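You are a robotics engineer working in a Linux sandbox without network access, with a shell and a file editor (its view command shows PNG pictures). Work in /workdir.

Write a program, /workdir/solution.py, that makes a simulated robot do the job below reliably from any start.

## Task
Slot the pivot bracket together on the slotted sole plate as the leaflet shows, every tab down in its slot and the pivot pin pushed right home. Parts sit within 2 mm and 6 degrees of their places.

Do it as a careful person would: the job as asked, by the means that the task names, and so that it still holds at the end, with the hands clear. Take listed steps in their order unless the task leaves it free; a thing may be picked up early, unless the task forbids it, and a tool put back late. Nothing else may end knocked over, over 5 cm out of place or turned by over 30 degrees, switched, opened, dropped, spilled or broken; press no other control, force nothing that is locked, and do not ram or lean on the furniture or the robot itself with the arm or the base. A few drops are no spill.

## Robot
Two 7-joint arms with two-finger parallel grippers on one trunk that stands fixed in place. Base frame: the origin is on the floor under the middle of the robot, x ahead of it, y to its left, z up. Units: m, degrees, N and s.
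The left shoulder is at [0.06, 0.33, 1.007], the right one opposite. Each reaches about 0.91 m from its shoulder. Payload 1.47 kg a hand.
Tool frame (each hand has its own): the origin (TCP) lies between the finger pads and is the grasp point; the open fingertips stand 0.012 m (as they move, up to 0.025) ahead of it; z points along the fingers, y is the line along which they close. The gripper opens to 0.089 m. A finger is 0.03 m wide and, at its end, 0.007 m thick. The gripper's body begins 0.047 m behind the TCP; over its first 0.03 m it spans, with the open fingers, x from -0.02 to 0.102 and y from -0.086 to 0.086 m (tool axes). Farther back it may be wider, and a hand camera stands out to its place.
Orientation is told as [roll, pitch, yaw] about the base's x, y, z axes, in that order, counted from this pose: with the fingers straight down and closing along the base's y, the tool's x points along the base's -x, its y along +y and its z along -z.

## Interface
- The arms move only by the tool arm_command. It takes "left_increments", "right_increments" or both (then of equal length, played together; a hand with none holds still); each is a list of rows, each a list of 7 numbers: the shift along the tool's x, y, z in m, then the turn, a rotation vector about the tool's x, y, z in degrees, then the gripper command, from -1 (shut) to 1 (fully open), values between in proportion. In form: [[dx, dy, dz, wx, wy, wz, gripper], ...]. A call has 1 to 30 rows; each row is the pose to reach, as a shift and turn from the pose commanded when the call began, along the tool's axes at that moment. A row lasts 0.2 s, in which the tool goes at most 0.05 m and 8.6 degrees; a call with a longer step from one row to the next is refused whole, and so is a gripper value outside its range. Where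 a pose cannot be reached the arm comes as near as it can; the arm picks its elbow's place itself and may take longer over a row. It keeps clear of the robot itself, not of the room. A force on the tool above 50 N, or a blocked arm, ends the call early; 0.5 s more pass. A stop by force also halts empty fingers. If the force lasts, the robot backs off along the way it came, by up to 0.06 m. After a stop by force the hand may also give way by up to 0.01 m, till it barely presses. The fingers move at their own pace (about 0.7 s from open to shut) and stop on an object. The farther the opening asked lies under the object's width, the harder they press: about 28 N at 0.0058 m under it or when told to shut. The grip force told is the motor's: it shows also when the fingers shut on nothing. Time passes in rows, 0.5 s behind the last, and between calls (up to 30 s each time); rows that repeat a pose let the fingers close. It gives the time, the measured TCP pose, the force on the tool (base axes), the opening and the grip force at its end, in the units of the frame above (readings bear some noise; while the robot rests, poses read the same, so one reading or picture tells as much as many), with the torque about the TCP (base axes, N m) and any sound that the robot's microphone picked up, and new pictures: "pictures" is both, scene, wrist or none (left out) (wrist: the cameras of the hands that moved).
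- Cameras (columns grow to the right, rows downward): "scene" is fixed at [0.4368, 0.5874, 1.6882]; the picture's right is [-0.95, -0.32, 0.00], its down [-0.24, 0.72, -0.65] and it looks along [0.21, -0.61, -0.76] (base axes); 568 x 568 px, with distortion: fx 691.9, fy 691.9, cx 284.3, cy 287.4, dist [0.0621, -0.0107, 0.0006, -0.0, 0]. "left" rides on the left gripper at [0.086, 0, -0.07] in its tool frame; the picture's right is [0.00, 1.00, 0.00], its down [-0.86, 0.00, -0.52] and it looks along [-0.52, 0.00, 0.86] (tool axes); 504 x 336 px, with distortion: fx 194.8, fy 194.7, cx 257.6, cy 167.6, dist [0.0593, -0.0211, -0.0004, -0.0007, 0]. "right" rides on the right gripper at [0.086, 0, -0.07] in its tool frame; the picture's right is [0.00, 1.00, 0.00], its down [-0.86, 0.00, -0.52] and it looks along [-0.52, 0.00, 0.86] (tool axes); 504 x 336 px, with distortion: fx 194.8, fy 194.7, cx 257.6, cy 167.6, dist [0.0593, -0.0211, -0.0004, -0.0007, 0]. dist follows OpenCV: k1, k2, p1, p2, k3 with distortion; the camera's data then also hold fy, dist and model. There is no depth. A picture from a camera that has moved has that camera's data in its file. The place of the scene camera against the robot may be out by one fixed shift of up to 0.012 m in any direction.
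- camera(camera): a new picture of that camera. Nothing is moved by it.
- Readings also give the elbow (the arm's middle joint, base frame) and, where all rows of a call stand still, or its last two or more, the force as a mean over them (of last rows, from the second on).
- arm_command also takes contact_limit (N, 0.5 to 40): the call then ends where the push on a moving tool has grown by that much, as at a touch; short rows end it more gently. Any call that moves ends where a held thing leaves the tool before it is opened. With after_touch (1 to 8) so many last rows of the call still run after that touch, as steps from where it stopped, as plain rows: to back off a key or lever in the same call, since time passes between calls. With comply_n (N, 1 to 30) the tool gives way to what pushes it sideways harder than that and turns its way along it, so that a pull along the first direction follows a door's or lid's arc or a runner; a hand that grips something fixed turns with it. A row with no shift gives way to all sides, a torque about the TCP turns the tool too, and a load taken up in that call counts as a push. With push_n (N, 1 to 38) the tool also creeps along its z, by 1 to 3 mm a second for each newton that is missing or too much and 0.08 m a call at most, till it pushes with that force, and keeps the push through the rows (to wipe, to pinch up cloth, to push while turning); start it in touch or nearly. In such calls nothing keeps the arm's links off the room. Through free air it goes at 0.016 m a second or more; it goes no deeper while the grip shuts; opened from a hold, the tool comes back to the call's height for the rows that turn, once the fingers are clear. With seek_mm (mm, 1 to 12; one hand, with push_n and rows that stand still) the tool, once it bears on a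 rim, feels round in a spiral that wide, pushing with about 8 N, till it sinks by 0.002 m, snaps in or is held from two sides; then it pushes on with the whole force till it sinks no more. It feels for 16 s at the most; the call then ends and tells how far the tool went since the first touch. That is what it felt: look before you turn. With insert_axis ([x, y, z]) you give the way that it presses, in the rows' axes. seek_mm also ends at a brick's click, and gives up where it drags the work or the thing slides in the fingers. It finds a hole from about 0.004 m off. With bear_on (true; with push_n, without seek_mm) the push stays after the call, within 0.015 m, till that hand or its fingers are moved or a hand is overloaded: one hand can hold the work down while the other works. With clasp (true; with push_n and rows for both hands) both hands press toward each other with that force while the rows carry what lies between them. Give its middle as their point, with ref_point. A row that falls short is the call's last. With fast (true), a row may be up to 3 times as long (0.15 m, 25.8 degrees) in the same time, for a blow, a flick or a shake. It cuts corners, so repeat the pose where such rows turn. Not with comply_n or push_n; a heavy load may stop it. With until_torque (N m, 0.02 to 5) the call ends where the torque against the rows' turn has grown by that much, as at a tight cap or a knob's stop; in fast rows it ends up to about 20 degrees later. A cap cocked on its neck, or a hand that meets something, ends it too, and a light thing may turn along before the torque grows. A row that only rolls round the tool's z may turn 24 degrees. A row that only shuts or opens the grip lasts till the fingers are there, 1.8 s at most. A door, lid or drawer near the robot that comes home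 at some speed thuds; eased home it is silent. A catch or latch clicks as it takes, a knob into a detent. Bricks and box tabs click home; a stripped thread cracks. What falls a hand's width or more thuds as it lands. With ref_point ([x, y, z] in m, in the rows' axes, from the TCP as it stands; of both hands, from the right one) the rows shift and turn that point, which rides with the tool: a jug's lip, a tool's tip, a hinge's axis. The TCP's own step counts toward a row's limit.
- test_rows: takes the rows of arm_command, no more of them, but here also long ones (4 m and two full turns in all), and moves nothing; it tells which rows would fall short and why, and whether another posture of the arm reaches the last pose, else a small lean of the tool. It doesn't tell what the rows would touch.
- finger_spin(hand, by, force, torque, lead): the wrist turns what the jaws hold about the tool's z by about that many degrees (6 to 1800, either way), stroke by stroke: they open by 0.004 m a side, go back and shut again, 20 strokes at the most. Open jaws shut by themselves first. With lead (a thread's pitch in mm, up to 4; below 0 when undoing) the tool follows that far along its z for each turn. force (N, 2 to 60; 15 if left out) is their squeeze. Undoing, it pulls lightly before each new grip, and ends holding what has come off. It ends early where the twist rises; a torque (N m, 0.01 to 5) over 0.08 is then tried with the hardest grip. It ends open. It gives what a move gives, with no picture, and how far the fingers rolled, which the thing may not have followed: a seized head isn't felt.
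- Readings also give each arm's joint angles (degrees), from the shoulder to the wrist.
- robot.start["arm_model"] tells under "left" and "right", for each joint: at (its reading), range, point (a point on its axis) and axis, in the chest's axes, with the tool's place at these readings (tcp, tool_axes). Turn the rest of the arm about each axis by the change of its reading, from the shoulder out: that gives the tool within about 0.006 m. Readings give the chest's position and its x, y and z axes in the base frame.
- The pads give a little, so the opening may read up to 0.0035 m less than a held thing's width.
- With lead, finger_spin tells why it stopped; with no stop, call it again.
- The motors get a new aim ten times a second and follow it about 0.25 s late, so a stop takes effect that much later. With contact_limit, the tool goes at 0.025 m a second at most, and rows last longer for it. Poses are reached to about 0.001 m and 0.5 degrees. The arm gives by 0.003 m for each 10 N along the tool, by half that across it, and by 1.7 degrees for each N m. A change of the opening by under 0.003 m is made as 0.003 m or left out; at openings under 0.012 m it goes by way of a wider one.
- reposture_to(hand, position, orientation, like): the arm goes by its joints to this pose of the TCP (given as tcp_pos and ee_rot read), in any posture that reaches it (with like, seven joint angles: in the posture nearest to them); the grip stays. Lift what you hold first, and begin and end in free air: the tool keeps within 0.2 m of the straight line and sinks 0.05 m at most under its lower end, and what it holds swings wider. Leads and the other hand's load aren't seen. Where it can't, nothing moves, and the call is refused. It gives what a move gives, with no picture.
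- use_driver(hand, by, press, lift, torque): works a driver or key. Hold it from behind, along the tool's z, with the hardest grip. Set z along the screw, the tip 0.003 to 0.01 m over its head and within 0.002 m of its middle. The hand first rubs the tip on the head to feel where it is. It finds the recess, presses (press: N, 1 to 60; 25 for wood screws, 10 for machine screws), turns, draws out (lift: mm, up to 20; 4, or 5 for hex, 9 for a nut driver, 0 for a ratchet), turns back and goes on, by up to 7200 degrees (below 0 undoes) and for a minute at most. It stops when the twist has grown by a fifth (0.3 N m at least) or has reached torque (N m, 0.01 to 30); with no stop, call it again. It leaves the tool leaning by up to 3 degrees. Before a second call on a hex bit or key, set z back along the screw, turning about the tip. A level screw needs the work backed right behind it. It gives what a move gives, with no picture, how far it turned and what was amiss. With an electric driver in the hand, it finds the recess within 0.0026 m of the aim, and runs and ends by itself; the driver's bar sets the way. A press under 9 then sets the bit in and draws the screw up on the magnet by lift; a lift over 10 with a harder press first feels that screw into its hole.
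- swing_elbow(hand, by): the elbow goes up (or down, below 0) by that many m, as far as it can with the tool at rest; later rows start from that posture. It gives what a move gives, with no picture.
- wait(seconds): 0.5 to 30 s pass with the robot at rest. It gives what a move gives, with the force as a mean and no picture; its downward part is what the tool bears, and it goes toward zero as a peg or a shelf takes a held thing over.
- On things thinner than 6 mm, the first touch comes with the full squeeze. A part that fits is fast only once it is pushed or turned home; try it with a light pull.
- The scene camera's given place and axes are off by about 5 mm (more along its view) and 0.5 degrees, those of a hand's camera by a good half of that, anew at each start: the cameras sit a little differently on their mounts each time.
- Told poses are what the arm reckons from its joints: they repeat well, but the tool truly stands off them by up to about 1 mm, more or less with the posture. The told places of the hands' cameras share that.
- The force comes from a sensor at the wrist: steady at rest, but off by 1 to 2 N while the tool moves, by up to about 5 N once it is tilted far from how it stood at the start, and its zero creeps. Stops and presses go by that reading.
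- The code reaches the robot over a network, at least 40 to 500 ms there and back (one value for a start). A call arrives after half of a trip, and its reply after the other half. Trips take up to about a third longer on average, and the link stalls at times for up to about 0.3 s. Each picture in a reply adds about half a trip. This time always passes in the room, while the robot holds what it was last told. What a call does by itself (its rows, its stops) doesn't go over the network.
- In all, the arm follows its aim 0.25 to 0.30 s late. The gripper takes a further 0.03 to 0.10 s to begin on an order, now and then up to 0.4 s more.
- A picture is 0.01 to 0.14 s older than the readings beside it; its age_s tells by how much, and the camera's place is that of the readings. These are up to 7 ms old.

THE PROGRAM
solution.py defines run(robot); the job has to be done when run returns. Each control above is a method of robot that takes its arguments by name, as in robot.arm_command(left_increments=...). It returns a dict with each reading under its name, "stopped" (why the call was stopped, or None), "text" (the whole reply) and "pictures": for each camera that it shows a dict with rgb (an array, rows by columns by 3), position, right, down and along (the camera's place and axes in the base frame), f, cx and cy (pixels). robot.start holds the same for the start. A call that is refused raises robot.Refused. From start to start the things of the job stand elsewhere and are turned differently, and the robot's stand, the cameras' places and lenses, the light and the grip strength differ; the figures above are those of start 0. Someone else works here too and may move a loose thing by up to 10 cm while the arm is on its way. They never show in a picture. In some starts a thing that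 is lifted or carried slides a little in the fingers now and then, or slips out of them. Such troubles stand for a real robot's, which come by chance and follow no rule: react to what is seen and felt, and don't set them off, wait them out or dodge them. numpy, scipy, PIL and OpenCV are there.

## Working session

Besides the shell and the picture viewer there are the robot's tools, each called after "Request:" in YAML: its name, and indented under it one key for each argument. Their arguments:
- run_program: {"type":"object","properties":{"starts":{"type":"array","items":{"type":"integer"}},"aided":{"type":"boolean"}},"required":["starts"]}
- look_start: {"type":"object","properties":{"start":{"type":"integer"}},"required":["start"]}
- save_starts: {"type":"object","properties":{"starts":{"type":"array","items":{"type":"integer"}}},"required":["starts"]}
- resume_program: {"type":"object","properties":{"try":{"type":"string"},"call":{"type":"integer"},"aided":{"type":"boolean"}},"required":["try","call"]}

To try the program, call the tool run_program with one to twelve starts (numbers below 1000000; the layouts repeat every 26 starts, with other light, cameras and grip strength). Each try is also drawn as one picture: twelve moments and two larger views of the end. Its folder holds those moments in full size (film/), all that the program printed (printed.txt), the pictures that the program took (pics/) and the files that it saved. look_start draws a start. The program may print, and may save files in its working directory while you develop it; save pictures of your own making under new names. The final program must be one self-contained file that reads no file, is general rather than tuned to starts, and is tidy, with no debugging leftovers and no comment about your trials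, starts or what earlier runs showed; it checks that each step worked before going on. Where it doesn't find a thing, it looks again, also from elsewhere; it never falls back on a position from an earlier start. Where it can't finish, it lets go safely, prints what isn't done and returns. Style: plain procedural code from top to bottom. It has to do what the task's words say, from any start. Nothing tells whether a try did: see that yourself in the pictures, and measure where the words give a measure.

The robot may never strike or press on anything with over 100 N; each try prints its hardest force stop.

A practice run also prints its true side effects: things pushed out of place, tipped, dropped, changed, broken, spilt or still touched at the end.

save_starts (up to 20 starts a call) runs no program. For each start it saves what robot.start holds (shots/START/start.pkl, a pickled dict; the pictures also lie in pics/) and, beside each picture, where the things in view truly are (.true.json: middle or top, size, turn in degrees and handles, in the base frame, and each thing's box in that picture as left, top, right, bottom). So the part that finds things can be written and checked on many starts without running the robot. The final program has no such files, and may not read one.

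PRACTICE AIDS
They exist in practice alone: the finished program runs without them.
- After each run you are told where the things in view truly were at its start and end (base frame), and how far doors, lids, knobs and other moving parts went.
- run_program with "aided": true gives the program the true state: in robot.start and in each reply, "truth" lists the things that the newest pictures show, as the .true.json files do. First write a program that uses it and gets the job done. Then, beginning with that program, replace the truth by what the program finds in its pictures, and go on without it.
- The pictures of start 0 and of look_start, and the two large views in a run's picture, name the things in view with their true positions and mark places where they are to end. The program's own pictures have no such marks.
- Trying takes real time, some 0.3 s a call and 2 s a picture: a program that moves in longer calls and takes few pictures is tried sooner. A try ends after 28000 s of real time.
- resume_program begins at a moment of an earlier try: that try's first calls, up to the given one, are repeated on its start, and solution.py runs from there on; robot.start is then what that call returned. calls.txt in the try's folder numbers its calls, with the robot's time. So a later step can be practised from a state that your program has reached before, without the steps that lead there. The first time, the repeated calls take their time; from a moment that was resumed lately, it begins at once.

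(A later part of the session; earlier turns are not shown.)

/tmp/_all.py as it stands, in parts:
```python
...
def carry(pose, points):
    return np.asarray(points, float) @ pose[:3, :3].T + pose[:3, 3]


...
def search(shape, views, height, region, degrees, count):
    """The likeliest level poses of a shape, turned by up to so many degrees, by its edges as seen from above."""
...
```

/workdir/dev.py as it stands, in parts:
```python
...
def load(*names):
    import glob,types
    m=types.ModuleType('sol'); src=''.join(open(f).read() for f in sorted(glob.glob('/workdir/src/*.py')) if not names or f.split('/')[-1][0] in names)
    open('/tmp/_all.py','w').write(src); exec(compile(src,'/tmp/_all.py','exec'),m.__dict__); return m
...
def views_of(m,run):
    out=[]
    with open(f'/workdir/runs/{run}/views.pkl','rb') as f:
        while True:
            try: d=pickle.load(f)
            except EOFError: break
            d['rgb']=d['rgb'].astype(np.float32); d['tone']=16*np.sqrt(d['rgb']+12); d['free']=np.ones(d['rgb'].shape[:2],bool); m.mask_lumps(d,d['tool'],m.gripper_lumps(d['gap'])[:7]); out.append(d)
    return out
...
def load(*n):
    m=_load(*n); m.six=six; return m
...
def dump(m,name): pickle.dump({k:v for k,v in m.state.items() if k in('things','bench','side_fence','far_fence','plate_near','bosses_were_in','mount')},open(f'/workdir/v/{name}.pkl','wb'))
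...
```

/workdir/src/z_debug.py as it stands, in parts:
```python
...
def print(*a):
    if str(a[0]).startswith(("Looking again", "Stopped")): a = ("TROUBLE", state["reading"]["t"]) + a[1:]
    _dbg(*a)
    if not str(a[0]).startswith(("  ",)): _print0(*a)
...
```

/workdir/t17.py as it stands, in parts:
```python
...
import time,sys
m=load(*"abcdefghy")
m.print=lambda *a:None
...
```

Request:
run_program:
  starts: [226,227,228,229,230,231,232,233]

```text
start 226: the program ran to its end; ended at 1705 s after 1010 calls; force stops 0; side effects: ram boss on the floor; picture: runs/057_start226/film.png
truly, at the start (base frame, m): slotted sole plate middle [0.7, -0.016, 0.743], turned -91.0 degrees; long rib middle [0.71, 0.195, 0.771], turned -90.0 degrees; sloped cross rib middle [0.61, 0.195, 0.769], turned -90.0 degrees; round-topped cheek plate middle [0.765, -0.247, 0.799], turned -90.0 degrees; long rib middle [0.76, 0.195, 0.771], turned -90.0 degrees; sloped cross rib middle [0.66, 0.195, 0.769], turned -90.0 degrees; round-topped cheek plate middle [0.765, -0.333, 0.799], turned -90.0 degrees; narrow deck plate middle [0.67, -0.29, 0.765], turned -90.0 degrees; threaded weld boss middle [0.558, 0.162, 0.75], turned -43.0 degrees; threaded weld boss middle [0.583, -0.07, 0.75], turned 179.0 degrees; threaded weld boss middle [0.815, -0.166, 0.75], turned 11.0 degrees; threaded weld boss middle [0.817, -0.33, 0.75], turned 44.0 degrees; pivot pin middle [0.584, -0.29, 0.764], turned 0.0 degrees
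truly, at the end (base frame, m): slotted sole plate middle [0.705, -0.083, 0.743], turned -104.0 degrees; long rib middle [0.702, 0.038, 0.748], turned -78.0 degrees; sloped cross rib middle [0.61, 0.195, 0.769], turned -90.0 degrees; round-topped cheek plate middle [0.765, -0.247, 0.799], turned -90.0 degrees; long rib middle [0.76, 0.195, 0.771], turned -90.0 degrees; sloped cross rib middle [0.66, 0.195, 0.769], turned -90.0 degrees; round-topped cheek plate middle [0.763, -0.333, 0.799], turned -90.0 degrees; narrow deck plate middle [0.67, -0.29, 0.765], turned -90.0 degrees; threaded weld boss middle [0.695, -0.205, 0.751], turned 109.0 degrees; threaded weld boss middle [0.881, -0.28, 0.752], turned 132.0 degrees; threaded weld boss middle [0.881, -0.471, 0.75], turned 122.0 degrees; pivot pin middle [0.584, -0.29, 0.764], turned 0.0 degrees; short frame tube middle [0.76, 0.401, 0.752], turned 0.0 degrees
TROUBLE 361.7 forced drop of long rib
TROUBLE 532.5 the sole is not to be seen
TROUBLE 657.5 the sole is not to be seen
TROUBLE 784.3 the sole is not to be seen
TROUBLE 913.2 the sole is not to be seen
TROUBLE 1043.8 the sole is not to be seen
TROUBLE 1179.1 the sole is not to be seen
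TROUBLE 1310.0 the sole is not to be seen
TROUBLE 1442.0 the sole is not to be seen
TROUBLE 1571.6 the sole is not to be seen
TROUBLE 1699.0 the sole is not to be seen
Not seated: long rib, long rib, cross rib, cross rib, deck, cheek, cheek, pin

start 227: the program ran to its end; ended at 1278 s after 777 calls; force stops 0; side effects: none; picture: runs/057_start227/film.png
truly, at the start (base frame, m): slotted sole plate middle [0.697, -0.044, 0.743], turned 99.0 degrees; long rib middle [0.71, 0.195, 0.771], turned -90.0 degrees; sloped cross rib middle [0.61, 0.195, 0.769], turned -90.0 degrees; round-topped cheek plate middle [0.765, -0.247, 0.799], turned -90.0 degrees; long rib middle [0.76, 0.195, 0.771], turned -90.0 degrees; sloped cross rib middle [0.66, 0.195, 0.769], turned -90.0 degrees; round-topped cheek plate middle [0.765, -0.333, 0.799], turned -90.0 degrees; narrow deck plate middle [0.67, -0.29, 0.765], turned -90.0 degrees; threaded weld boss middle [0.827, 0.24, 0.75], turned -128.0 degrees; threaded weld boss middle [0.729, -0.279, 0.75], turned -145.0 degrees; threaded weld boss middle [0.546, 0.19, 0.75], turned -122.0 degrees; threaded weld boss middle [0.565, -0.032, 0.75], turned -126.0 degrees; pivot pin middle [0.584, -0.29, 0.764], turned 0.0 degrees
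truly, at the end (base frame, m): slotted sole plate middle [0.641, -0.015, 0.743], turned 99.0 degrees; long rib middle [0.663, -0.011, 0.766], turned -81.0 degrees; sloped cross rib middle [0.631, 0.044, 0.763], turned 9.0 degrees; round-topped cheek plate middle [0.638, 0.006, 0.795], turned -171.0 degrees; long rib middle [0.619, -0.018, 0.766], turned -81.0 degrees; sloped cross rib middle [0.651, -0.074, 0.763], turned 9.0 degrees; round-topped cheek plate middle [0.644, -0.034, 0.795], turned 9.0 degrees; narrow deck plate middle [0.641, -0.014, 0.789], turned -81.0 degrees; threaded weld boss middle [0.677, 0.084, 0.751], turned -121.0 degrees; threaded weld boss middle [0.707, -0.098, 0.751], turned -139.0 degrees; threaded weld boss middle [0.575, 0.067, 0.751], turned -158.0 degrees; threaded weld boss middle [0.605, -0.115, 0.751], turned -103.0 degrees; pivot pin middle [0.641, -0.015, 0.821], turned -171.0 degrees; blue stop pin middle [0.587, 0.404, 0.768], turned -90.0 degrees; blue stop pin middle [0.587, 0.46, 0.768], turned -90.0 degrees; blue stop pin middle [0.643, 0.404, 0.768], turned -90.0 degrees
TROUBLE 410.8 forced drop of long rib
TROUBLE 961.0 forced drop of pin
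The bracket is together.

start 228: the program ran to its end; ended at 1112 s after 743 calls; force stops 0; side effects: none; picture: runs/057_start228/film.png
truly, at the start (base frame, m): slotted sole plate middle [0.715, -0.028, 0.743], turned -84.0 degrees; long rib middle [0.71, 0.195, 0.771], turned -90.0 degrees; sloped cross rib middle [0.61, 0.195, 0.769], turned -90.0 degrees; round-topped cheek plate middle [0.765, -0.247, 0.799], turned -90.0 degrees; long rib middle [0.76, 0.195, 0.771], turned -90.0 degrees; sloped cross rib middle [0.66, 0.195, 0.769], turned -90.0 degrees; round-topped cheek plate middle [0.765, -0.333, 0.799], turned -90.0 degrees; narrow deck plate middle [0.67, -0.29, 0.765], turned -90.0 degrees; threaded weld boss middle [0.538, 0.089, 0.75], turned 170.0 degrees; threaded weld boss middle [0.588, 0.073, 0.75], turned 180.0 degrees; threaded weld boss middle [0.842, -0.103, 0.75], turned -170.0 degrees; threaded weld boss middle [0.555, -0.101, 0.75], turned 14.0 degrees; pivot pin middle [0.584, -0.29, 0.764], turned 0.0 degrees
truly, at the end (base frame, m): slotted sole plate middle [0.639, -0.029, 0.743], turned -84.0 degrees; long rib middle [0.616, -0.031, 0.766], turned -84.0 degrees; sloped cross rib middle [0.632, 0.031, 0.763], turned 6.0 degrees; round-topped cheek plate middle [0.637, -0.008, 0.795], turned -174.0 degrees; long rib middle [0.661, -0.027, 0.766], turned -84.0 degrees; sloped cross rib middle [0.645, -0.089, 0.763], turned 6.0 degrees; round-topped cheek plate middle [0.641, -0.048, 0.795], turned 6.0 degrees; narrow deck plate middle [0.639, -0.029, 0.789], turned -84.0 degrees; threaded weld boss middle [0.577, 0.057, 0.751], turned 157.0 degrees; threaded weld boss middle [0.68, 0.068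, 0.751], turned -175.0 degrees; threaded weld boss middle [0.7, -0.115, 0.751], turned -121.0 degrees; threaded weld boss middle [0.597, -0.126, 0.751], turned 22.0 degrees; pivot pin middle [0.639, -0.029, 0.821], turned 6.0 degrees; short frame tube middle [0.76, 0.401, 0.752], turned 0.0 degrees
TROUBLE 446.6 forced drop of cross rib
TROUBLE 729.4 forced drop of deck
The bracket is together.

start 229: the program ran to its end; ended at 933 s after 443 calls; force stops 0; side effects: none; picture: runs/057_start229/film.png
truly, at the start (base frame, m): slotted sole plate middle [0.654, -0.064, 0.743], turned 10.0 degrees; long rib middle [0.71, 0.195, 0.771], turned -90.0 degrees; sloped cross rib middle [0.61, 0.195, 0.769], turned -90.0 degrees; round-topped cheek plate middle [0.765, -0.247, 0.799], turned -90.0 degrees; long rib middle [0.76, 0.195, 0.771], turned -90.0 degrees; sloped cross rib middle [0.66, 0.195, 0.769], turned -90.0 degrees; round-topped cheek plate middle [0.765, -0.333, 0.799], turned -90.0 degrees; narrow deck plate middle [0.67, -0.29, 0.765], turned -90.0 degrees; threaded weld boss middle [0.839, -0.216, 0.75], turned 10.0 degrees; threaded weld boss middle [0.697, 0.083, 0.75], turned -176.0 degrees; threaded weld boss middle [0.832, -0.074, 0.75], turned 35.0 degrees; threaded weld boss middle [0.604, 0.077, 0.75], turned -3.0 degrees; pivot pin middle [0.584, -0.29, 0.764], turned 0.0 degrees; blue stop pin middle [0.587, 0.516, 0.768], turned -90.0 degrees; orange star knob middle [0.57, 0.585, 0.754], turned 0.0 degrees; blue stop pin middle [0.587, 0.46, 0.768], turned -90.0 degrees
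truly, at the end (base frame, m): slotted sole plate middle [0.636, -0.037, 0.743], turned 9.0 degrees; long rib middle [0.71, 0.195, 0.771], turned -90.0 degrees; sloped cross rib middle [0.61, 0.195, 0.769], turned -90.0 degrees; round-topped cheek plate middle [0.767, -0.247, 0.799], turned -90.0 degrees; long rib middle [0.76, 0.195, 0.771], turned -90.0 degrees; sloped cross rib middle [0.66, 0.195, 0.769], turned -90.0 degrees; round-topped cheek plate middle [0.765, -0.333, 0.799], turned -90.0 degrees; narrow deck plate middle [0.67, -0.29, 0.765], turned -90.0 degrees; threaded weld boss middle [0.839, -0.216, 0.75], turned 10.0 degrees; threaded weld boss middle [0.707, -0.26, 0.752], turned -174.0 degrees; threaded weld boss middle [0.602, 0.001, 0.756], turned 105.0 degrees; pivot pin middle [0.584, -0.29, 0.764], turned 0.0 degrees; blue stop pin middle [0.587, 0.404, 0.768], turned -90.0 degrees; blue stop pin middle [0.643, 0.404, 0.768], turned -90.0 degrees; blue stop pin middle [0.643, 0.46, 0.768], turned -90.0 degrees; short frame tube middle [0.76, 0.401, 0.752], turned 0.0 degrees
TROUBLE 181.1 a part slipped out of the fingers
TROUBLE 362.1 the boss is not where it was
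TROUBLE 590.9 a part slipped out of the fingers
Not seated: boss, boss, boss, boss, long rib, long rib, cross rib, cross rib, deck, cheek, cheek, pin

start 230: the program ran to its end; ended at 1664 s after 981 calls; force stops 0; side effects: none; picture: runs/057_start230/film.png
truly, at the start (base frame, m): slotted sole plate middle [0.738, -0.084, 0.743], turned -81.0 degrees; long rib middle [0.71, 0.195, 0.771], turned -90.0 degrees; sloped cross rib middle [0.61, 0.195, 0.769], turned -90.0 degrees; round-topped cheek plate middle [0.765, -0.247, 0.799], turned -90.0 degrees; long rib middle [0.76, 0.195, 0.771], turned -90.0 degrees; sloped cross rib middle [0.66, 0.195, 0.769], turned -90.0 degrees; round-topped cheek plate middle [0.765, -0.333, 0.799], turned -90.0 degrees; narrow deck plate middle [0.67, -0.29, 0.765], turned -90.0 degrees; threaded weld boss middle [0.579, -0.042, 0.75], turned -128.0 degrees; threaded weld boss middle [0.56, 0.006, 0.75], turned -3.0 degrees; threaded weld boss middle [0.866, -0.152, 0.75], turned 0.0 degrees; threaded weld boss middle [0.728, 0.076, 0.75], turned -176.0 degrees; pivot pin middle [0.584, -0.29, 0.764], turned 0.0 degrees; blue stop pin middle [0.587, 0.404, 0.768], turned -90.0 degrees; blue stop pin middle [0.643, 0.404, 0.768], turned -90.0 degrees
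truly, at the end (base frame, m): slotted sole plate middle [0.64, -0.057, 0.743], turned -101.0 degrees; long rib middle [0.618, -0.052, 0.766], turned -101.0 degrees; sloped cross rib middle [0.651, 0.002, 0.764], turned -11.0 degrees; round-topped cheek plate middle [0.644, -0.036, 0.795], turned 169.0 degrees; long rib middle [0.662, -0.061, 0.766], turned -101.0 degrees; sloped cross rib middle [0.629, -0.116, 0.764], turned -11.0 degrees; round-topped cheek plate middle [0.636, -0.076, 0.795], turned -11.0 degrees; narrow deck plate middle [0.64, -0.056, 0.789], turned -101.0 degrees; threaded weld boss middle [0.606, 0.043, 0.751], turned -137.0 degrees; threaded weld boss middle [0.571, -0.137, 0.751], turned 1.0 degrees; threaded weld boss middle [0.674, -0.157, 0.751], turned 49.0 degrees; threaded weld boss middle [0.708, 0.023, 0.751], turned -171.0 degrees; pivot pin middle [0.64, -0.056, 0.821], turned -11.0 degrees; blue stop pin middle [0.587, 0.404, 0.768], turned -90.0 degrees; blue stop pin middle [0.643, 0.404, 0.768], turned -90.0 degrees; short frame tube middle [0.76, 0.401, 0.752], turned 0.0 degrees
TROUBLE 547.9 forced drop of cross rib
TROUBLE 1356.8 forced drop of pin
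The bracket is together.

start 231: the program ran to its end; ended at 783 s after 424 calls; force stops 0; side effects: none; picture: runs/057_start231/film.png
truly, at the start (base frame, m): slotted sole plate middle [0.715, -0.064, 0.743], turned 151.0 degrees; long rib middle [0.71, 0.195, 0.771], turned -90.0 degrees; sloped cross rib middle [0.61, 0.195, 0.769], turned -90.0 degrees; round-topped cheek plate middle [0.765, -0.247, 0.799], turned -90.0 degrees; long rib middle [0.76, 0.195, 0.771], turned -90.0 degrees; sloped cross rib middle [0.66, 0.195, 0.769], turned -90.0 degrees; round-topped cheek plate middle [0.765, -0.333, 0.799], turned -90.0 degrees; narrow deck plate middle [0.67, -0.29, 0.765], turned -90.0 degrees; threaded weld boss middle [0.878, 0.268, 0.75], turned 165.0 degrees; threaded weld boss middle [0.55, -0.201, 0.75], turned -120.0 degrees; threaded weld boss middle [0.611, 0.082, 0.75], turned 17.0 degrees; threaded weld boss middle [0.55, 0.081, 0.75], turned 59.0 degrees; pivot pin middle [0.584, -0.29, 0.764], turned 0.0 degrees
truly, at the end (base frame, m): slotted sole plate middle [0.645, -0.009, 0.743], turned 168.0 degrees; long rib middle [0.658, 0.08, 0.756], turned -27.0 degrees; sloped cross rib middle [0.61, 0.196, 0.769], turned -90.0 degrees; round-topped cheek plate middle [0.765, -0.247, 0.799], turned -90.0 degrees; long rib middle [0.76, 0.195, 0.771], turned -90.0 degrees; sloped cross rib middle [0.659, 0.195, 0.769], turned -90.0 degrees; round-topped cheek plate middle [0.765, -0.333, 0.799], turned -90.0 degrees; narrow deck plate middle [0.67, -0.29, 0.765], turned -90.0 degrees; threaded weld boss middle [0.711, -0.038, 0.758], turned -89.0 degrees; threaded weld boss middle [0.724, -0.079, 0.751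], turned -88.0 degrees; threaded weld boss middle [0.129, -0.107, 0.058], turned 135.0 degrees; threaded weld boss middle [0.612, -0.027, 0.758], turned 6.0 degrees; pivot pin middle [0.584, -0.29, 0.764], turned 0.0 degrees; blue stop pin middle [0.587, 0.404, 0.768], turned -90.0 degrees; blue stop pin middle [0.587, 0.46, 0.768], turned -90.0 degrees; blue stop pin middle [0.643, 0.404, 0.768], turned -90.0 degrees
TROUBLE 392.1 forced drop of long rib
Not seated: boss, boss, boss, long rib, long rib, cross rib, cross rib, deck, cheek, cheek, pin

start 232: the program ran to its end; ended at 754 s after 421 calls; force stops 0; side effects: ram boss on the floor; ram boss on the floor; picture: runs/057_start232/film.png
truly, at the start (base frame, m): slotted sole plate middle [0.708, -0.039, 0.743], turned 3.0 degrees; long rib middle [0.71, 0.195, 0.771], turned -90.0 degrees; sloped cross rib middle [0.61, 0.195, 0.769], turned -90.0 degrees; round-topped cheek plate middle [0.765, -0.247, 0.799], turned -90.0 degrees; long rib middle [0.76, 0.195, 0.771], turned -90.0 degrees; sloped cross rib middle [0.66, 0.195, 0.769], turned -90.0 degrees; round-topped cheek plate middle [0.765, -0.333, 0.799], turned -90.0 degrees; narrow deck plate middle [0.67, -0.29, 0.765], turned -90.0 degrees; threaded weld boss middle [0.646, 0.305, 0.75], turned 75.0 degrees; threaded weld boss middle [0.61, -0.164, 0.75], turned 118.0 degrees; threaded weld boss middle [0.552, -0.011, 0.75], turned -127.0 degrees; threaded weld boss middle [0.561, 0.079, 0.75], turned 128.0 degrees; pivot pin middle [0.584, -0.29, 0.764], turned 0.0 degrees; blue stop pin middle [0.587, 0.404, 0.768], turned -90.0 degrees
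truly, at the end (base frame, m): slotted sole plate middle [0.634, -0.011, 0.743], turned 6.0 degrees; long rib middle [0.637, -0.033, 0.766], turned 6.0 degrees; sloped cross rib middle [0.567, 0.051, 0.748], turned -171.0 degrees; round-topped cheek plate middle [0.765, -0.247, 0.799], turned -90.0 degrees; long rib middle [0.632, 0.016, 0.766], turned 6.0 degrees; sloped cross rib middle [0.66, 0.195, 0.769], turned -90.0 degrees; round-topped cheek plate middle [0.765, -0.333, 0.799], turned -90.0 degrees; narrow deck plate middle [0.67, -0.29, 0.765], turned -90.0 degrees; threaded weld boss middle [0.712, 0.111, 0.752], turned -36.0 degrees; threaded weld boss middle [0.995, -0.308, 0.752], turned 153.0 degrees; threaded weld boss middle [0.254, 0.002, 0.01], turned 63.0 degrees; pivot pin middle [0.584, -0.29, 0.764], turned 0.0 degrees; blue stop pin middle [0.587, 0.404, 0.768], turned -90.0 degrees; blue stop pin middle [0.643, 0.404, 0.768], turned -90.0 degrees; blue stop pin middle [0.643, 0.46, 0.768], turned -90.0 degrees; short frame tube middle [0.76, 0.401, 0.752], turned 0.0 degrees
TROUBLE 457.6 forced drop of cross rib
Not seated: boss, boss, boss, boss, long rib, cross rib, cross rib, deck, cheek, cheek, pin

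start 233: the program ran to its end; ended at 1453 s after 791 calls; force stops 0; side effects: none; picture: runs/057_start233/film.png
truly, at the start (base frame, m): slotted sole plate middle [0.73, -0.071, 0.743], turned -102.0 degrees; long rib middle [0.71, 0.195, 0.771], turned -90.0 degrees; sloped cross rib middle [0.61, 0.195, 0.769], turned -90.0 degrees; round-topped cheek plate middle [0.765, -0.247, 0.799], turned -90.0 degrees; long rib middle [0.76, 0.195, 0.771], turned -90.0 degrees; sloped cross rib middle [0.66, 0.195, 0.769], turned -90.0 degrees; round-topped cheek plate middle [0.765, -0.333, 0.799], turned -90.0 degrees; narrow deck plate middle [0.67, -0.29, 0.765], turned -90.0 degrees; threaded weld boss middle [0.567, 0.008, 0.75], turned 166.0 degrees; threaded weld boss middle [0.599, -0.049, 0.75], turned 89.0 degrees; threaded weld boss middle [0.538, 0.194, 0.75], turned -111.0 degrees; threaded weld boss middle [0.859, 0.018, 0.75], turned 121.0 degrees; pivot pin middle [0.584, -0.29, 0.764], turned 0.0 degrees; blue stop pin middle [0.587, 0.516, 0.768], turned -90.0 degrees; blue stop pin middle [0.587, 0.46, 0.768], turned -90.0 degrees; orange star knob middle [0.57, 0.585, 0.754], turned 0.0 degrees
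truly, at the end (base frame, m): slotted sole plate middle [0.614, -0.013, 0.743], turned -102.0 degrees; long rib middle [0.592, -0.008, 0.766], turned -102.0 degrees; sloped cross rib middle [0.626, 0.046, 0.763], turned -12.0 degrees; round-topped cheek plate middle [0.618, 0.008, 0.795], turned 168.0 degrees; long rib middle [0.636, -0.017, 0.766], turned -102.0 degrees; sloped cross rib middle [0.601, -0.071, 0.763], turned -12.0 degrees; round-topped cheek plate middle [0.61, -0.031, 0.795], turned -12.0 degrees; narrow deck plate middle [0.614, -0.012, 0.789], turned -102.0 degrees; threaded weld boss middle [0.545, -0.093, 0.751], turned 155.0 degrees; threaded weld boss middle [0.646, -0.113, 0.751], turned 86.0 degrees; threaded weld boss middle [0.581, 0.088, 0.751], turned -166.0 degrees; threaded weld boss middle [0.684, 0.066, 0.751], turned -176.0 degrees; pivot pin middle [0.614, -0.012, 0.821], turned -12.0 degrees; short frame tube middle [0.76, 0.401, 0.752], turned 0.0 degrees
TROUBLE 124.6 a part slipped out of the fingers
TROUBLE 655.8 forced drop of cross rib
TROUBLE 996.4 forced drop of deck
The bracket is together.
```

```bash
cd /workdir && for n in 226 231 232; do echo "--- $n"; grep -B7 -A3 'DROP' runs/057_start$n/log.txt | cut -c1-190 | head -14; done
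```

```text
--- 226
       350.6 l n2 [0.709 0.196 0.789] e[ 0.8 -0.1  0.1] a0.2 F[2.4, 0.6, 0.2] T[-0.05, -0.09, -0.1] w4.7 q7 -73 el0.30 s0.588 q6 57 pred 57 0.28  
       355.4 l n4 [0.71  0.196 0.822] e[-0.7 -0.6  0.3] a0.4 F[0.2, 0.1, -2.5] T[-0.03, 0.03, 0.0] w4.7 q7 -73 el0.30 s0.590 q6 61 pred 60 0.28  
       356.7 l n3 [0.72  0.154 0.822] e[ 0.2  0.1 -0.3] a0.3 F[0.2, 0.0, -2.6] T[-0.01, 0.03, 0.0] w4.7 q7 -70 el0.28 s0.609 q6 64 pred 64 0.26  
       357.9 l n2 [0.72  0.154 0.834] e[-0.1  0.5 -1. ] a0.5 F[0.5, -0.1, -2.3] T[0.01, 0.06, 0.0] w4.7 q7 -70 el0.28 s0.611 q6 67 pred 65 0.26  
       360.0 l n7 [0.666 0.059 0.834] e[-0.5  0.1  0.3] a0.4 F[-0.6, 0.2, -2.3] T[-0.03, -0.06, 0.0] w4.7 q7 -61 el0.25 s0.592 q6 62 pred 62 0.23  
       361.7 l n5 [0.654 0.038 0.834] e[ 0.4 -0.3  0.3] a0.4 F[0.2, 0.1, 0.0] T[-0.02, 0.04, -0.01] w49.3 q7 -58 el0.24 s0.590 q6 62 pred 61 0.22  
         >> heard thud, thud, thud, thud
   DROP long rib [0.665 0.059 0.796] thud, thud, thud, thud
TROUBLE 361.7 forced drop of long rib
       363.0 l n2 [0.654 0.038 0.834] e[-0.2 -0.3  0. ] a0.2 F[0.2, 0.0, 0.1] T[-0.02, 0.03, 0.0] w61.2 q7 -58 el0.24 s0.590 q6 62 pred 61 0.22  
         >> heard thud, thud, thud, thud
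--- 231
       380.1 l n1 [0.71  0.196 0.825] e[-0.2 -0.7  0.2] a0.1 F[-0.3, 0.3, 0.6] T[-0.06, -0.08, -0.05] w17.2 q7 -77 el0.31 s0.587 q6 59 pred 61 0.29  
       382.2 l n2 [0.71  0.196 0.79 ] e[-0.1  0.3  0.1] a0.1 F[-0.3, 0.1, 0.3] T[0.0, -0.06, -0.03] w17.2 q7 -77 el0.31 s0.584 q6 55 pred 57 0.29 {'contact_limit': 6} 
       383.6 l n2 [0.71  0.196 0.79 ] e[0.  0.  0.2] a0.1 F[-0.2, 0.0, 0.6] T[0.0, -0.05, -0.05] w4.8 q7 -77 el0.31 s0.584 q6 55 pred 57 0.29  
       388.5 l n7 [0.71  0.196 0.848] e[-0.4  0.4  0.2] a0.1 F[-0.2, 0.2, -2.4] T[-0.01, -0.05, -0.03] w4.8 q7 -77 el0.31 s0.589 q6 62 pred 63 0.29  
       390.4 l n6 [0.685 0.114 0.848] e[ 0.4 -0.  -0. ] a0.3 F[0.0, 0.0, -2.2] T[0.02, -0.01, -0.02] w4.8 q7 -43 el0.27 s0.576 q6 57 pred 58 0.26  
       392.1 l n5 [0.678 0.091 0.848] e[-0.2 -0.3  0.1] a0.3 F[-0.1, 0.4, 0.7] T[-0.06, -0.03, -0.03] w49.5 q7 -34 el0.26 s0.575 q6 56 pred 57 0.25  
         >> heard thud, thud
   DROP long rib [0.686 0.112 0.807] thud, thud
TROUBLE 392.1 forced drop of long rib
       393.4 l n2 [0.678 0.091 0.848] e[ 0.   0.  -0.1] a0.1 F[-0.1, 0.5, 0.7] T[-0.07, -0.03, -0.03] w61.6 q7 -34 el0.26 s0.574 q6 56 pred 56 0.25  
       395.0 l n4 [0.678 0.091 0.893] e[ 0.3  0.3 -0.1] a0.0 F[-0.3, 0.1, 0.3] T[-0.02, -0.06, -0.03] w61.6 q7 -33 el0.26 s0.583 q6 61 pred 62 0.25  
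--- 232
       445.6 l n2 [0.61  0.195 0.795] e[ 0.  -0.3  0.5] a0.0 F[-1.0, 0.0, 1.6] T[0.15, -0.04, 0.02] w4.8 q7 -72 el0.30 s0.491 q6 44 pred 44 0.28  
       449.8 l n4 [0.61  0.195 0.828] e[ 0.7  0.  -0. ] a0.0 F[-0.4, -0.1, -1.1] T[0.01, -0.07, -0.01] w4.8 q7 -72 el0.30 s0.494 q6 48 pred 48 0.29  
       451.9 l n7 [0.644 0.102 0.828] e[-0.6 -0.2 -0.9] a0.2 F[-0.3, -0.1, -0.9] T[0.01, -0.06, 0.0] w4.8 q7 -62 el0.27 s0.555 q6 56 pred 55 0.25  
       453.5 l n4 [0.644 0.102 0.864] e[-0.1 -0.1 -0.1] a0.2 F[-0.3, -0.1, -1.0] T[0.03, -0.07, 0.0] w4.8 q7 -62 el0.27 s0.561 q6 60 pred 60 0.25  
       455.8 l n8 [0.585 0.003 0.864] e[ 0.4  0.1 -0. ] a0.4 F[-0.4, 0.2, -0.9] T[-0.03, -0.08, -0.01] w4.8 q7 -48 el0.24 s0.553 q6 59 pred 59 0.22  
       457.6 l n5 [ 0.573 -0.016  0.864] e[ 0.3 -0.2  0.4] a0.4 F[-0.2, 0.3, 0.7] T[-0.04, -0.04, -0.02] w49.6 q7 -46 el0.23 s0.553 q6 60 pred 59 0.21  
         >> heard thud
   DROP cross rib [0.586 0.003 0.82 ] thud
TROUBLE 457.6 forced drop of cross rib
       458.9 l n2 [ 0.574 -0.016  0.864] e[0.  0.1 0. ] a0.0 F[-0.1, 0.2, 0.8] T[-0.04, -0.03, -0.01] w61.6 q7 -46 el0.23 s0.555 q6 60 pred 59 0.21  
         >> heard thud, thud, thud
```

```bash
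cd /workdir && grep -v '^      [ 0-9lf]' runs/057_start229/log.txt | grep -v 'by joints' | cut -c1-230 | tail -60
```

```text
   == boss right [0.604 0.077 0.745] lean 5 w 0.024 cost 0.9 to [ 0.555 -0.104  0.746]
   part fit boss 0.87 78 [-0.16 -0.29 -0.08  0.   -0.   -0.  ]
   carry heights [6, 6] goal 3 via [ 0.632 -0.009]
      LOST 181.1 stopped in row 6 (right hand): the held thing left the tool; the commanded pose is now the measured one None [('boss', array([0.629, 0.005, 0.768]))]
TROUBLE 181.1 a part slipped out of the fingers
  boss seen [(0.49, 472), (0.51, 511), (0.71, 563), (0.47, 691)] [0.623 0.054 0.752] 89 0.72 546
   == boss left [0.623 0.054 0.752] lean 35 w 0.024 cost 4.4 to [0.57  0.063 0.745]
   part fit boss 0.72 74 [-0.11 -0.09 -0.02 -0.   -0.    1.26]
   carry heights [5, 46] goal -5 via [0.588 0.061]
   == boss right [0.57  0.063 0.745] lean 5 w 0.024 cost 0.8 to [ 0.555 -0.104  0.746]
   part fit boss 0.1 78 [-1.2  -2.68 -0.03 -0.    0.   -0.  ]
TROUBLE 362.1 the boss is not where it was
  boss seen [(0.85, 472), (0.53, 503), (0.55, 534), (0.67, 694)] [0.641 0.082 0.744] 1 0.85 469
   == boss left [0.697 0.083 0.745] lean 5 w 0.024 cost 0.9 to [ 0.538 -0.001  0.746]
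   part fit boss 0.87 80 [ 0.88 -0.29  0.28  0.    0.    0.  ]
   carry heights [6, 6] goal 3 via [0.645 0.027]
   held fit boss 0.74 44 [-1.43 -0.15 -1.33  0.    1.59 -0.  ]
   sole fit 0.8 266 [-0.03  0.1   0.19  0.03 -0.06  0.03]
   in boss left 0 [-0.06  0.1   1.3   0.   -0.1   0.23]
   seat fit boss 0.79 66 [ 0.04  0.13 -0.45 -0.39 -0.64  0.  ] [np.float64(0.47)]
   == boss right [0.641 0.082 0.745] lean 10 w 0.024 cost 1.0 to [ 0.555 -0.103  0.746]
   part fit boss 0.88 82 [ 0.67 -0.59 -0.14  0.    0.    0.  ]
   carry heights [6, 6] goal 3 via [ 0.634 -0.052]
   held fit boss 0.74 44 [-0.71  0.53  0.07 -0.01  1.67  0.  ]
   sole fit 0.76 357 [-0.43 -0.43  0.41  0.01 -0.03  0.07]
   in boss right 0 [ 0.06  0.22  2.11 -0.   -0.2  -0.14]
   seat fit boss 0.79 70 [ 0.03  0.26 -0.79  0.16  0.56 -0.  ] [np.float64(0.97), np.float64(0.96)]
   == boss right [ 0.832 -0.075  0.745] lean 30 w 0.024 cost 2.8 to [0.718 0.03  0.746]
   part fit boss 0.83 96 [0.25 0.09 0.01 0.   0.   0.  ]
   carry heights [0, 6] goal 3 via [ 0.756 -0.012]
      LOST 590.9 stopped in row 4 (right hand): the held thing left the tool; the commanded pose is now the measured one thud, thud, thud, thud [('boss', array([0.718, 0.029, 0.767]))]
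TROUBLE 590.9 a part slipped out of the fingers
   still boss 0.22 399 [ 0.05  1.02  0.3   0.13 -0.14  0.  ]
   still boss 0.2 483 [ 0.19 -0.15  0.47 -0.43 -0.09  0.  ]
  boss seen [(0.71, 444), (0.57, 455), (0.57, 509), (0.62, 579), (0.67, 472), (0.51, 506), (0.56, 528), (0.75, 692)] [0.602 0.001 0.761] 179 0.75 689
  boss seen [(0.56, 365), (0.59, 343), (0.75, 327), (0.51, 537)] [ 0.707 -0.266  0.751] 92 0.81 428
Not seated: boss, boss, boss, boss, long rib, long rib, cross rib, cross rib, deck, cheek, cheek, pin
```

```bash
cd /workdir && export OMP_NUM_THREADS=1 && du -sh runs | cut -f1 && cat > q.py <<'E'
from dev import *
import glob,re,os
m=load(*'abcdefghy')
rows=[]
for lg in sorted(glob.glob('runs/*/log.txt')):
    L=open(lg).read().split('\n'); ev=[]
    for i,l in enumerate(L):
        a=re.search(r"LOST ([\d.]+) .*one (.*) \[\('([a-z ]+)', array\(\[([^\]]*)\]",l)
        if a: ev.append((i,float(a[1]),a[3],np.array(eval(a[4])),'real'))
        a=re.search(r"DROP ([a-z ]+) \[([^\]]*)\]",l)
        if a: ev.append((i,float(L[i+1].split()[1]) if L[i+1].startswith('TROUBLE') else -1,a[1].strip(),np.array(a[2].split(),float),'forced'))
    if not ev or not os.path.exists(lg[:-7]+'views.pkl'): continue
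    V=[]
    with open(lg[:-7]+'views.pkl','rb') as f:
        while True:
            try: d=pickle.load(f); V.append((d['t'],d['things']))
            except Exception: break
    for i,t,name,p,kind in ev:
        th=[x for tt,x in V if tt<=t]
        if not th or t<0: continue
        th=th[-1]; S=[x for x in th if x['name']=='sole']
        if not S: continue
        q=m.carry(np.linalg.inv(S[0]['pose']),p)*1e3
        nb=sum(x['name']=='boss' and x.get('seat') is not None for x in th)
        after=[]
        for l in L[i+2:]:
            if l.startswith('   ==') or 'TROUBLE' in l and 'sole is not' not in l: break
            after.append(l)
        bad=sum(1 for l in after if 'still boss' in l and float(l.split()[2])<0.45)+4*any('sole is not' in l for l in after)
        thuds=sum(l.count('thud') for l in L[i-1:i+1] if kind=='real' and 'LOST' in l or kind=='forced' and 'DROP' in l)+sum(l.count('thud') for l in after[:6])
        rows.append((name,kind,lg.split('/')[1],np.round(q).astype(int).tolist(),nb,bad,thuds))
pickle.dump(rows,open('v/droprows.pkl','wb'))
print(len(rows))
for r in sorted(rows,key=lambda r:(r[0],r[3][2])):
    if abs(r[3][0])<140 and abs(r[3][1])<100: print(r[0][:5],r[1][0],r[2].replace('_start',':'),r[3],'nb',r[4],'X'*r[5],'t%d'%r[6] if r[6] else '')
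E
python3 q.py
```

```text
8.7G
93
boss r 036:113 [-92, 52, 12] nb 0  
boss r 036:110 [-37, 91, 15] nb 0  
boss r 037:122 [63, -94, 16] nb 2  
boss r 050:216 [92, 52, 21] nb 0  
boss r 057:229 [92, 51, 21] nb 2 XX t4
boss r 036:113 [-93, -52, 22] nb 1  
boss r 057:229 [-1, 43, 22] nb 0  
cheek r 050:217 [-19, 1, 66] nb 4 XXXX t1
cheek f 031:18 [-137, -26, 78] nb 4  
cheek f 031:18 [-90, -10, 78] nb 4  
cheek r 049:203 [-29, -57, 89] nb 4  
cheek f 051:218 [-136, 17, 89] nb 4  
cheek f 051:219 [-129, -3, 123] nb 4 XXXX t1
cheek f 050:217 [-43, -7, 124] nb 4  
cheek r 041:148 [-98, -2, 125] nb 4 X 
cheek f 050:216 [26, 44, 125] nb 4  
cross f 031:16 [113, 28, 32] nb 4  
cross f 051:224 [134, 9, 36] nb 4 XXX t2
cross f 051:223 [132, -4, 43] nb 4 XXX 
cross f 037:119 [92, -20, 67] nb 4 XXX t2
cross f 057:230 [82, 3, 67] nb 4  
cross f 050:210 [-6, 78, 73] nb 4  
cross f 051:218 [74, -24, 73] nb 4  
cross f 057:232 [-46, 18, 73] nb 4 XXXX t4
deck f 031:16 [-106, 25, 40] nb 4  
deck f 031:18 [-64, 21, 47] nb 4  
deck f 050:215 [-24, -2, 69] nb 4  
deck f 057:228 [-80, -2, 70] nb 4  
deck f 057:233 [-79, -85, 70] nb 4  
deck f 050:211 [-15, 0, 71] nb 4  
long  r 038:125 [39, 34, 20] nb 4  
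long  f 031:16 [92, 5, 22] nb 4  
long  f 031:18 [122, 5, 28] nb 4  
long  f 031:18 [106, 22, 29] nb 4  
long  f 051:221 [75, 14, 32] nb 4  
long  r 041:149 [38, 15, 37] nb 4  
long  f 050:217 [47, 6, 37] nb 4  
long  f 051:220 [55, -7, 37] nb 4 XXX t2
long  f 050:216 [20, -95, 39] nb 4  
long  f 051:219 [45, 8, 46] nb 4  
long  r 037:125 [39, 33, 47] nb 4  
long  r 038:125 [40, 34, 47] nb 4  
long  f 051:222 [77, 87, 49] nb 4  
long  f 037:118 [68, 79, 50] nb 4  
long  f 037:125 [54, 35, 50] nb 4  
long  f 057:226 [76, -19, 50] nb 4 XXXX t8
long  f 050:211 [56, -8, 51] nb 4  
```

```bash
cd /workdir && for n in 227 228 230 233; do echo "--- $n"; awk '/DROP/{f=1} f' runs/057_start$n/log.txt | grep -E '^   == |TROUBLE|part seen' | cut -c1-150 | head -24; done
```

```text
--- 227
TROUBLE 410.8 forced drop of long rib
  part seen long rib [0.71 0.15] 6 5898 [0.81, 0.81, 0.81, 0.81, 0.81, 0.81, 0.81, 0.81] (1614, array([0.71 , 0.128, 0.767]), 5)
   == long rib left [0.71  0.129 0.748] lean 0 w 0.005 cost 1.3 to [ 0.662 -0.012  0.746]
   == long rib left [0.76  0.195 0.751] lean 15 w 0.005 cost 2.5 to [ 0.619 -0.019  0.746]
   == cross rib left [0.61  0.195 0.751] lean 0 w 0.005 cost 0.9 to [0.631 0.044 0.746]
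   == cross rib left [0.66  0.195 0.751] lean 10 w 0.005 cost 2.4 to [ 0.65  -0.074  0.746]
   == deck right [ 0.67  -0.29   0.762] lean 0 w 0.06 cost 1.4 to [ 0.64  -0.015  0.786]
   == cheek right [ 0.765 -0.333  0.796] lean 0 w 0.005 cost 3.1 to [ 0.644 -0.035  0.792]
   == cheek right [ 0.765 -0.247  0.796] lean 10 w 0.005 cost 3.1 to [0.638 0.004 0.792]
   == pin right [ 0.584 -0.312  0.764] lean 0 w 0.024 cost 1.9 to [ 0.645 -0.037  0.822]
TROUBLE 961.0 forced drop of pin
  part seen pin [ 0.62 -0.23] 6 3988 [0.79, 0.79, 0.79, 0.79, 0.79, 0.79, 0.79, 0.79] (786, array([ 0.628, -0.227,  0.75 ]), 42)
   == pin right [ 0.629 -0.24   0.751] lean 4 w 0.016 cost 2.8 to [ 0.637 -0.176  0.752]
  part seen pin [ 0.65 -0.18] 6 4699 [0.73, 0.73, 0.73, 0.73, 0.73, 0.73, 0.73, 0.73] (789, array([ 0.652, -0.177,  0.751]), 8)
   == pin right [ 0.639 -0.178  0.752] lean 4 w 0.024 cost 1.8 to [ 0.644 -0.038  0.822]
--- 228
TROUBLE 446.6 forced drop of cross rib
  part seen cross rib [0.66 0.16] 6 4244 [0.74, 0.74, 0.74, 0.74, 0.74, 0.74, 0.74, 0.74] (1408, array([0.643, 0.146, 0.763]), 89)
   == cross rib left [0.661 0.15  0.763] lean 14 w 0.04 cost 7.7 to [ 0.645 -0.089  0.746]
   == cross rib left [0.61  0.195 0.751] lean 0 w 0.005 cost 0.9 to [0.632 0.03  0.746]
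   == deck right [ 0.67  -0.29   0.762] lean 0 w 0.06 cost 1.4 to [ 0.638 -0.029  0.786]
TROUBLE 729.4 forced drop of deck
  part seen deck [ 0.65 -0.11] 6 4036 [0.75, 0.75, 0.75, 0.75, 0.75, 0.75, 0.75, 0.74] (2118, array([ 0.649, -0.151,  0.772]), 157)
   == deck right [ 0.648 -0.15   0.769] lean 23 w 0.06 cost 0.9 to [ 0.638 -0.03   0.786]
   == cheek right [ 0.765 -0.333  0.796] lean 0 w 0.005 cost 3.1 to [ 0.64  -0.05   0.792]
   == cheek right [ 0.765 -0.247  0.796] lean 10 w 0.005 cost 3.1 to [ 0.636 -0.009  0.792]
   == pin right [ 0.584 -0.312  0.764] lean 0 w 0.024 cost 1.8 to [ 0.641 -0.052  0.822]
--- 230
TROUBLE 547.9 forced drop of cross rib
  part seen cross rib [0.65 0.02] 6 5364 [0.66, 0.66, 0.66, 0.66, 0.66, 0.66, 0.66, 0.66] (1168, array([0.661, 0.02 , 0.794]), 16)
  part seen long rib [ 0.62 -0.05] 6 4680 [0.67, 0.67, 0.67, 0.67, 0.67, 0.67, 0.67, 0.67] (1566, array([ 0.667, -0.061,  0.765]), 12)
  part seen long rib [ 0.66 -0.06] 6 3174 [0.61, 0.61, 0.61, 0.6, 0.6, 0.6, 0.6, 0.6] (1679, array([ 0.615, -0.052,  0.766]), 11)
   == cross rib left [0.666 0.019 0.777] lean 21 w 0.005 cost 0.4 to [0.775 0.064 0.759]
  part seen cross rib [0.77 0.06] 6 4201 [0.74, 0.74, 0.74, 0.74, 0.74, 0.74, 0.74, 0.74] (1354, array([0.758, 0.042, 0.748]), 81)
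   == long rib right [ 0.663 -0.06   0.747] lean 16 w 0.005 cost 0.5 to [ 0.662 -0.06   0.746]
   == long rib right [ 0.618 -0.052  0.748] lean 11 w 0.005 cost 0.2 to [ 0.619 -0.052  0.746]
   == cross rib left [0.764 0.059 0.745] lean 17 w 0.04 cost 5.5 to [ 0.629 -0.115  0.746]
   == cross rib left [0.61  0.195 0.751] lean 0 w 0.005 cost 1.0 to [0.652 0.003 0.746]
   == deck right [ 0.67  -0.289  0.762] lean 0 w 0.06 cost 1.2 to [ 0.641 -0.057  0.786]
   == cheek right [ 0.765 -0.333  0.796] lean 0 w 0.005 cost 3.1 to [ 0.636 -0.076  0.792]
   == cheek right [ 0.765 -0.247  0.796] lean 10 w 0.005 cost 3.1 to [ 0.644 -0.036  0.792]
   == pin right [ 0.585 -0.311  0.764] lean 0 w 0.024 cost 1.6 to [ 0.636 -0.079  0.822]
TROUBLE 1356.8 forced drop of pin
  part seen pin [ 0.63 -0.21] 6 3651 [0.58, 0.58, 0.58, 0.58, 0.58, 0.58, 0.58, 0.58] (796, array([ 0.63 , -0.197,  0.754]), 158)
   == pin right [ 0.629 -0.21   0.753] lean 17 w 0.016 cost 2.2 to [ 0.742 -0.167  0.753]
  part seen pin [ 0.75 -0.16] 6 3952 [0.62, 0.61, 0.61, 0.61, 0.61, 0.61, 0.61, 0.61] (780, array([ 0.751, -0.156,  0.752]), 7)
   == pin right [ 0.744 -0.167  0.753] lean 11 w 0.024 cost 2.4 to [ 0.636 -0.079  0.822]
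--- 233
TROUBLE 655.8 forced drop of cross rib
  part seen cross rib [0.66 0.17] 6 5281 [0.7, 0.7, 0.7, 0.7, 0.7, 0.7, 0.7, 0.7] (1364, array([0.643, 0.162, 0.763]), 88)
   == cross rib left [0.66  0.165 0.763] lean 15 w 0.04 cost 9.0 to [ 0.602 -0.071  0.747]
   == cross rib left [0.61  0.196 0.752] lean 0 w 0.005 cost 0.8 to [0.627 0.047 0.747]
   == deck right [ 0.67  -0.289  0.763] lean 0 w 0.06 cost 1.3 to [ 0.614 -0.012  0.787]
TROUBLE 996.4 forced drop of deck
  part seen deck [ 0.68 -0.11] 6 4223 [0.67, 0.67, 0.67, 0.67, 0.67, 0.67, 0.67, 0.67] (2379, array([ 0.699, -0.091,  0.749]), 175)
   == deck right [ 0.698 -0.091  0.746] lean 17 w 0.06 cost 3.8 to [ 0.614 -0.012  0.787]
   == cheek right [ 0.765 -0.332  0.797] lean 0 w 0.005 cost 3.3 to [ 0.61  -0.031  0.793]
   == cheek right [ 0.765 -0.246  0.797] lean 10 w 0.005 cost 3.3 to [0.618 0.008 0.793]
   == pin right [ 0.585 -0.311  0.765] lean 0 w 0.024 cost 1.7 to [ 0.609 -0.034  0.823]
```

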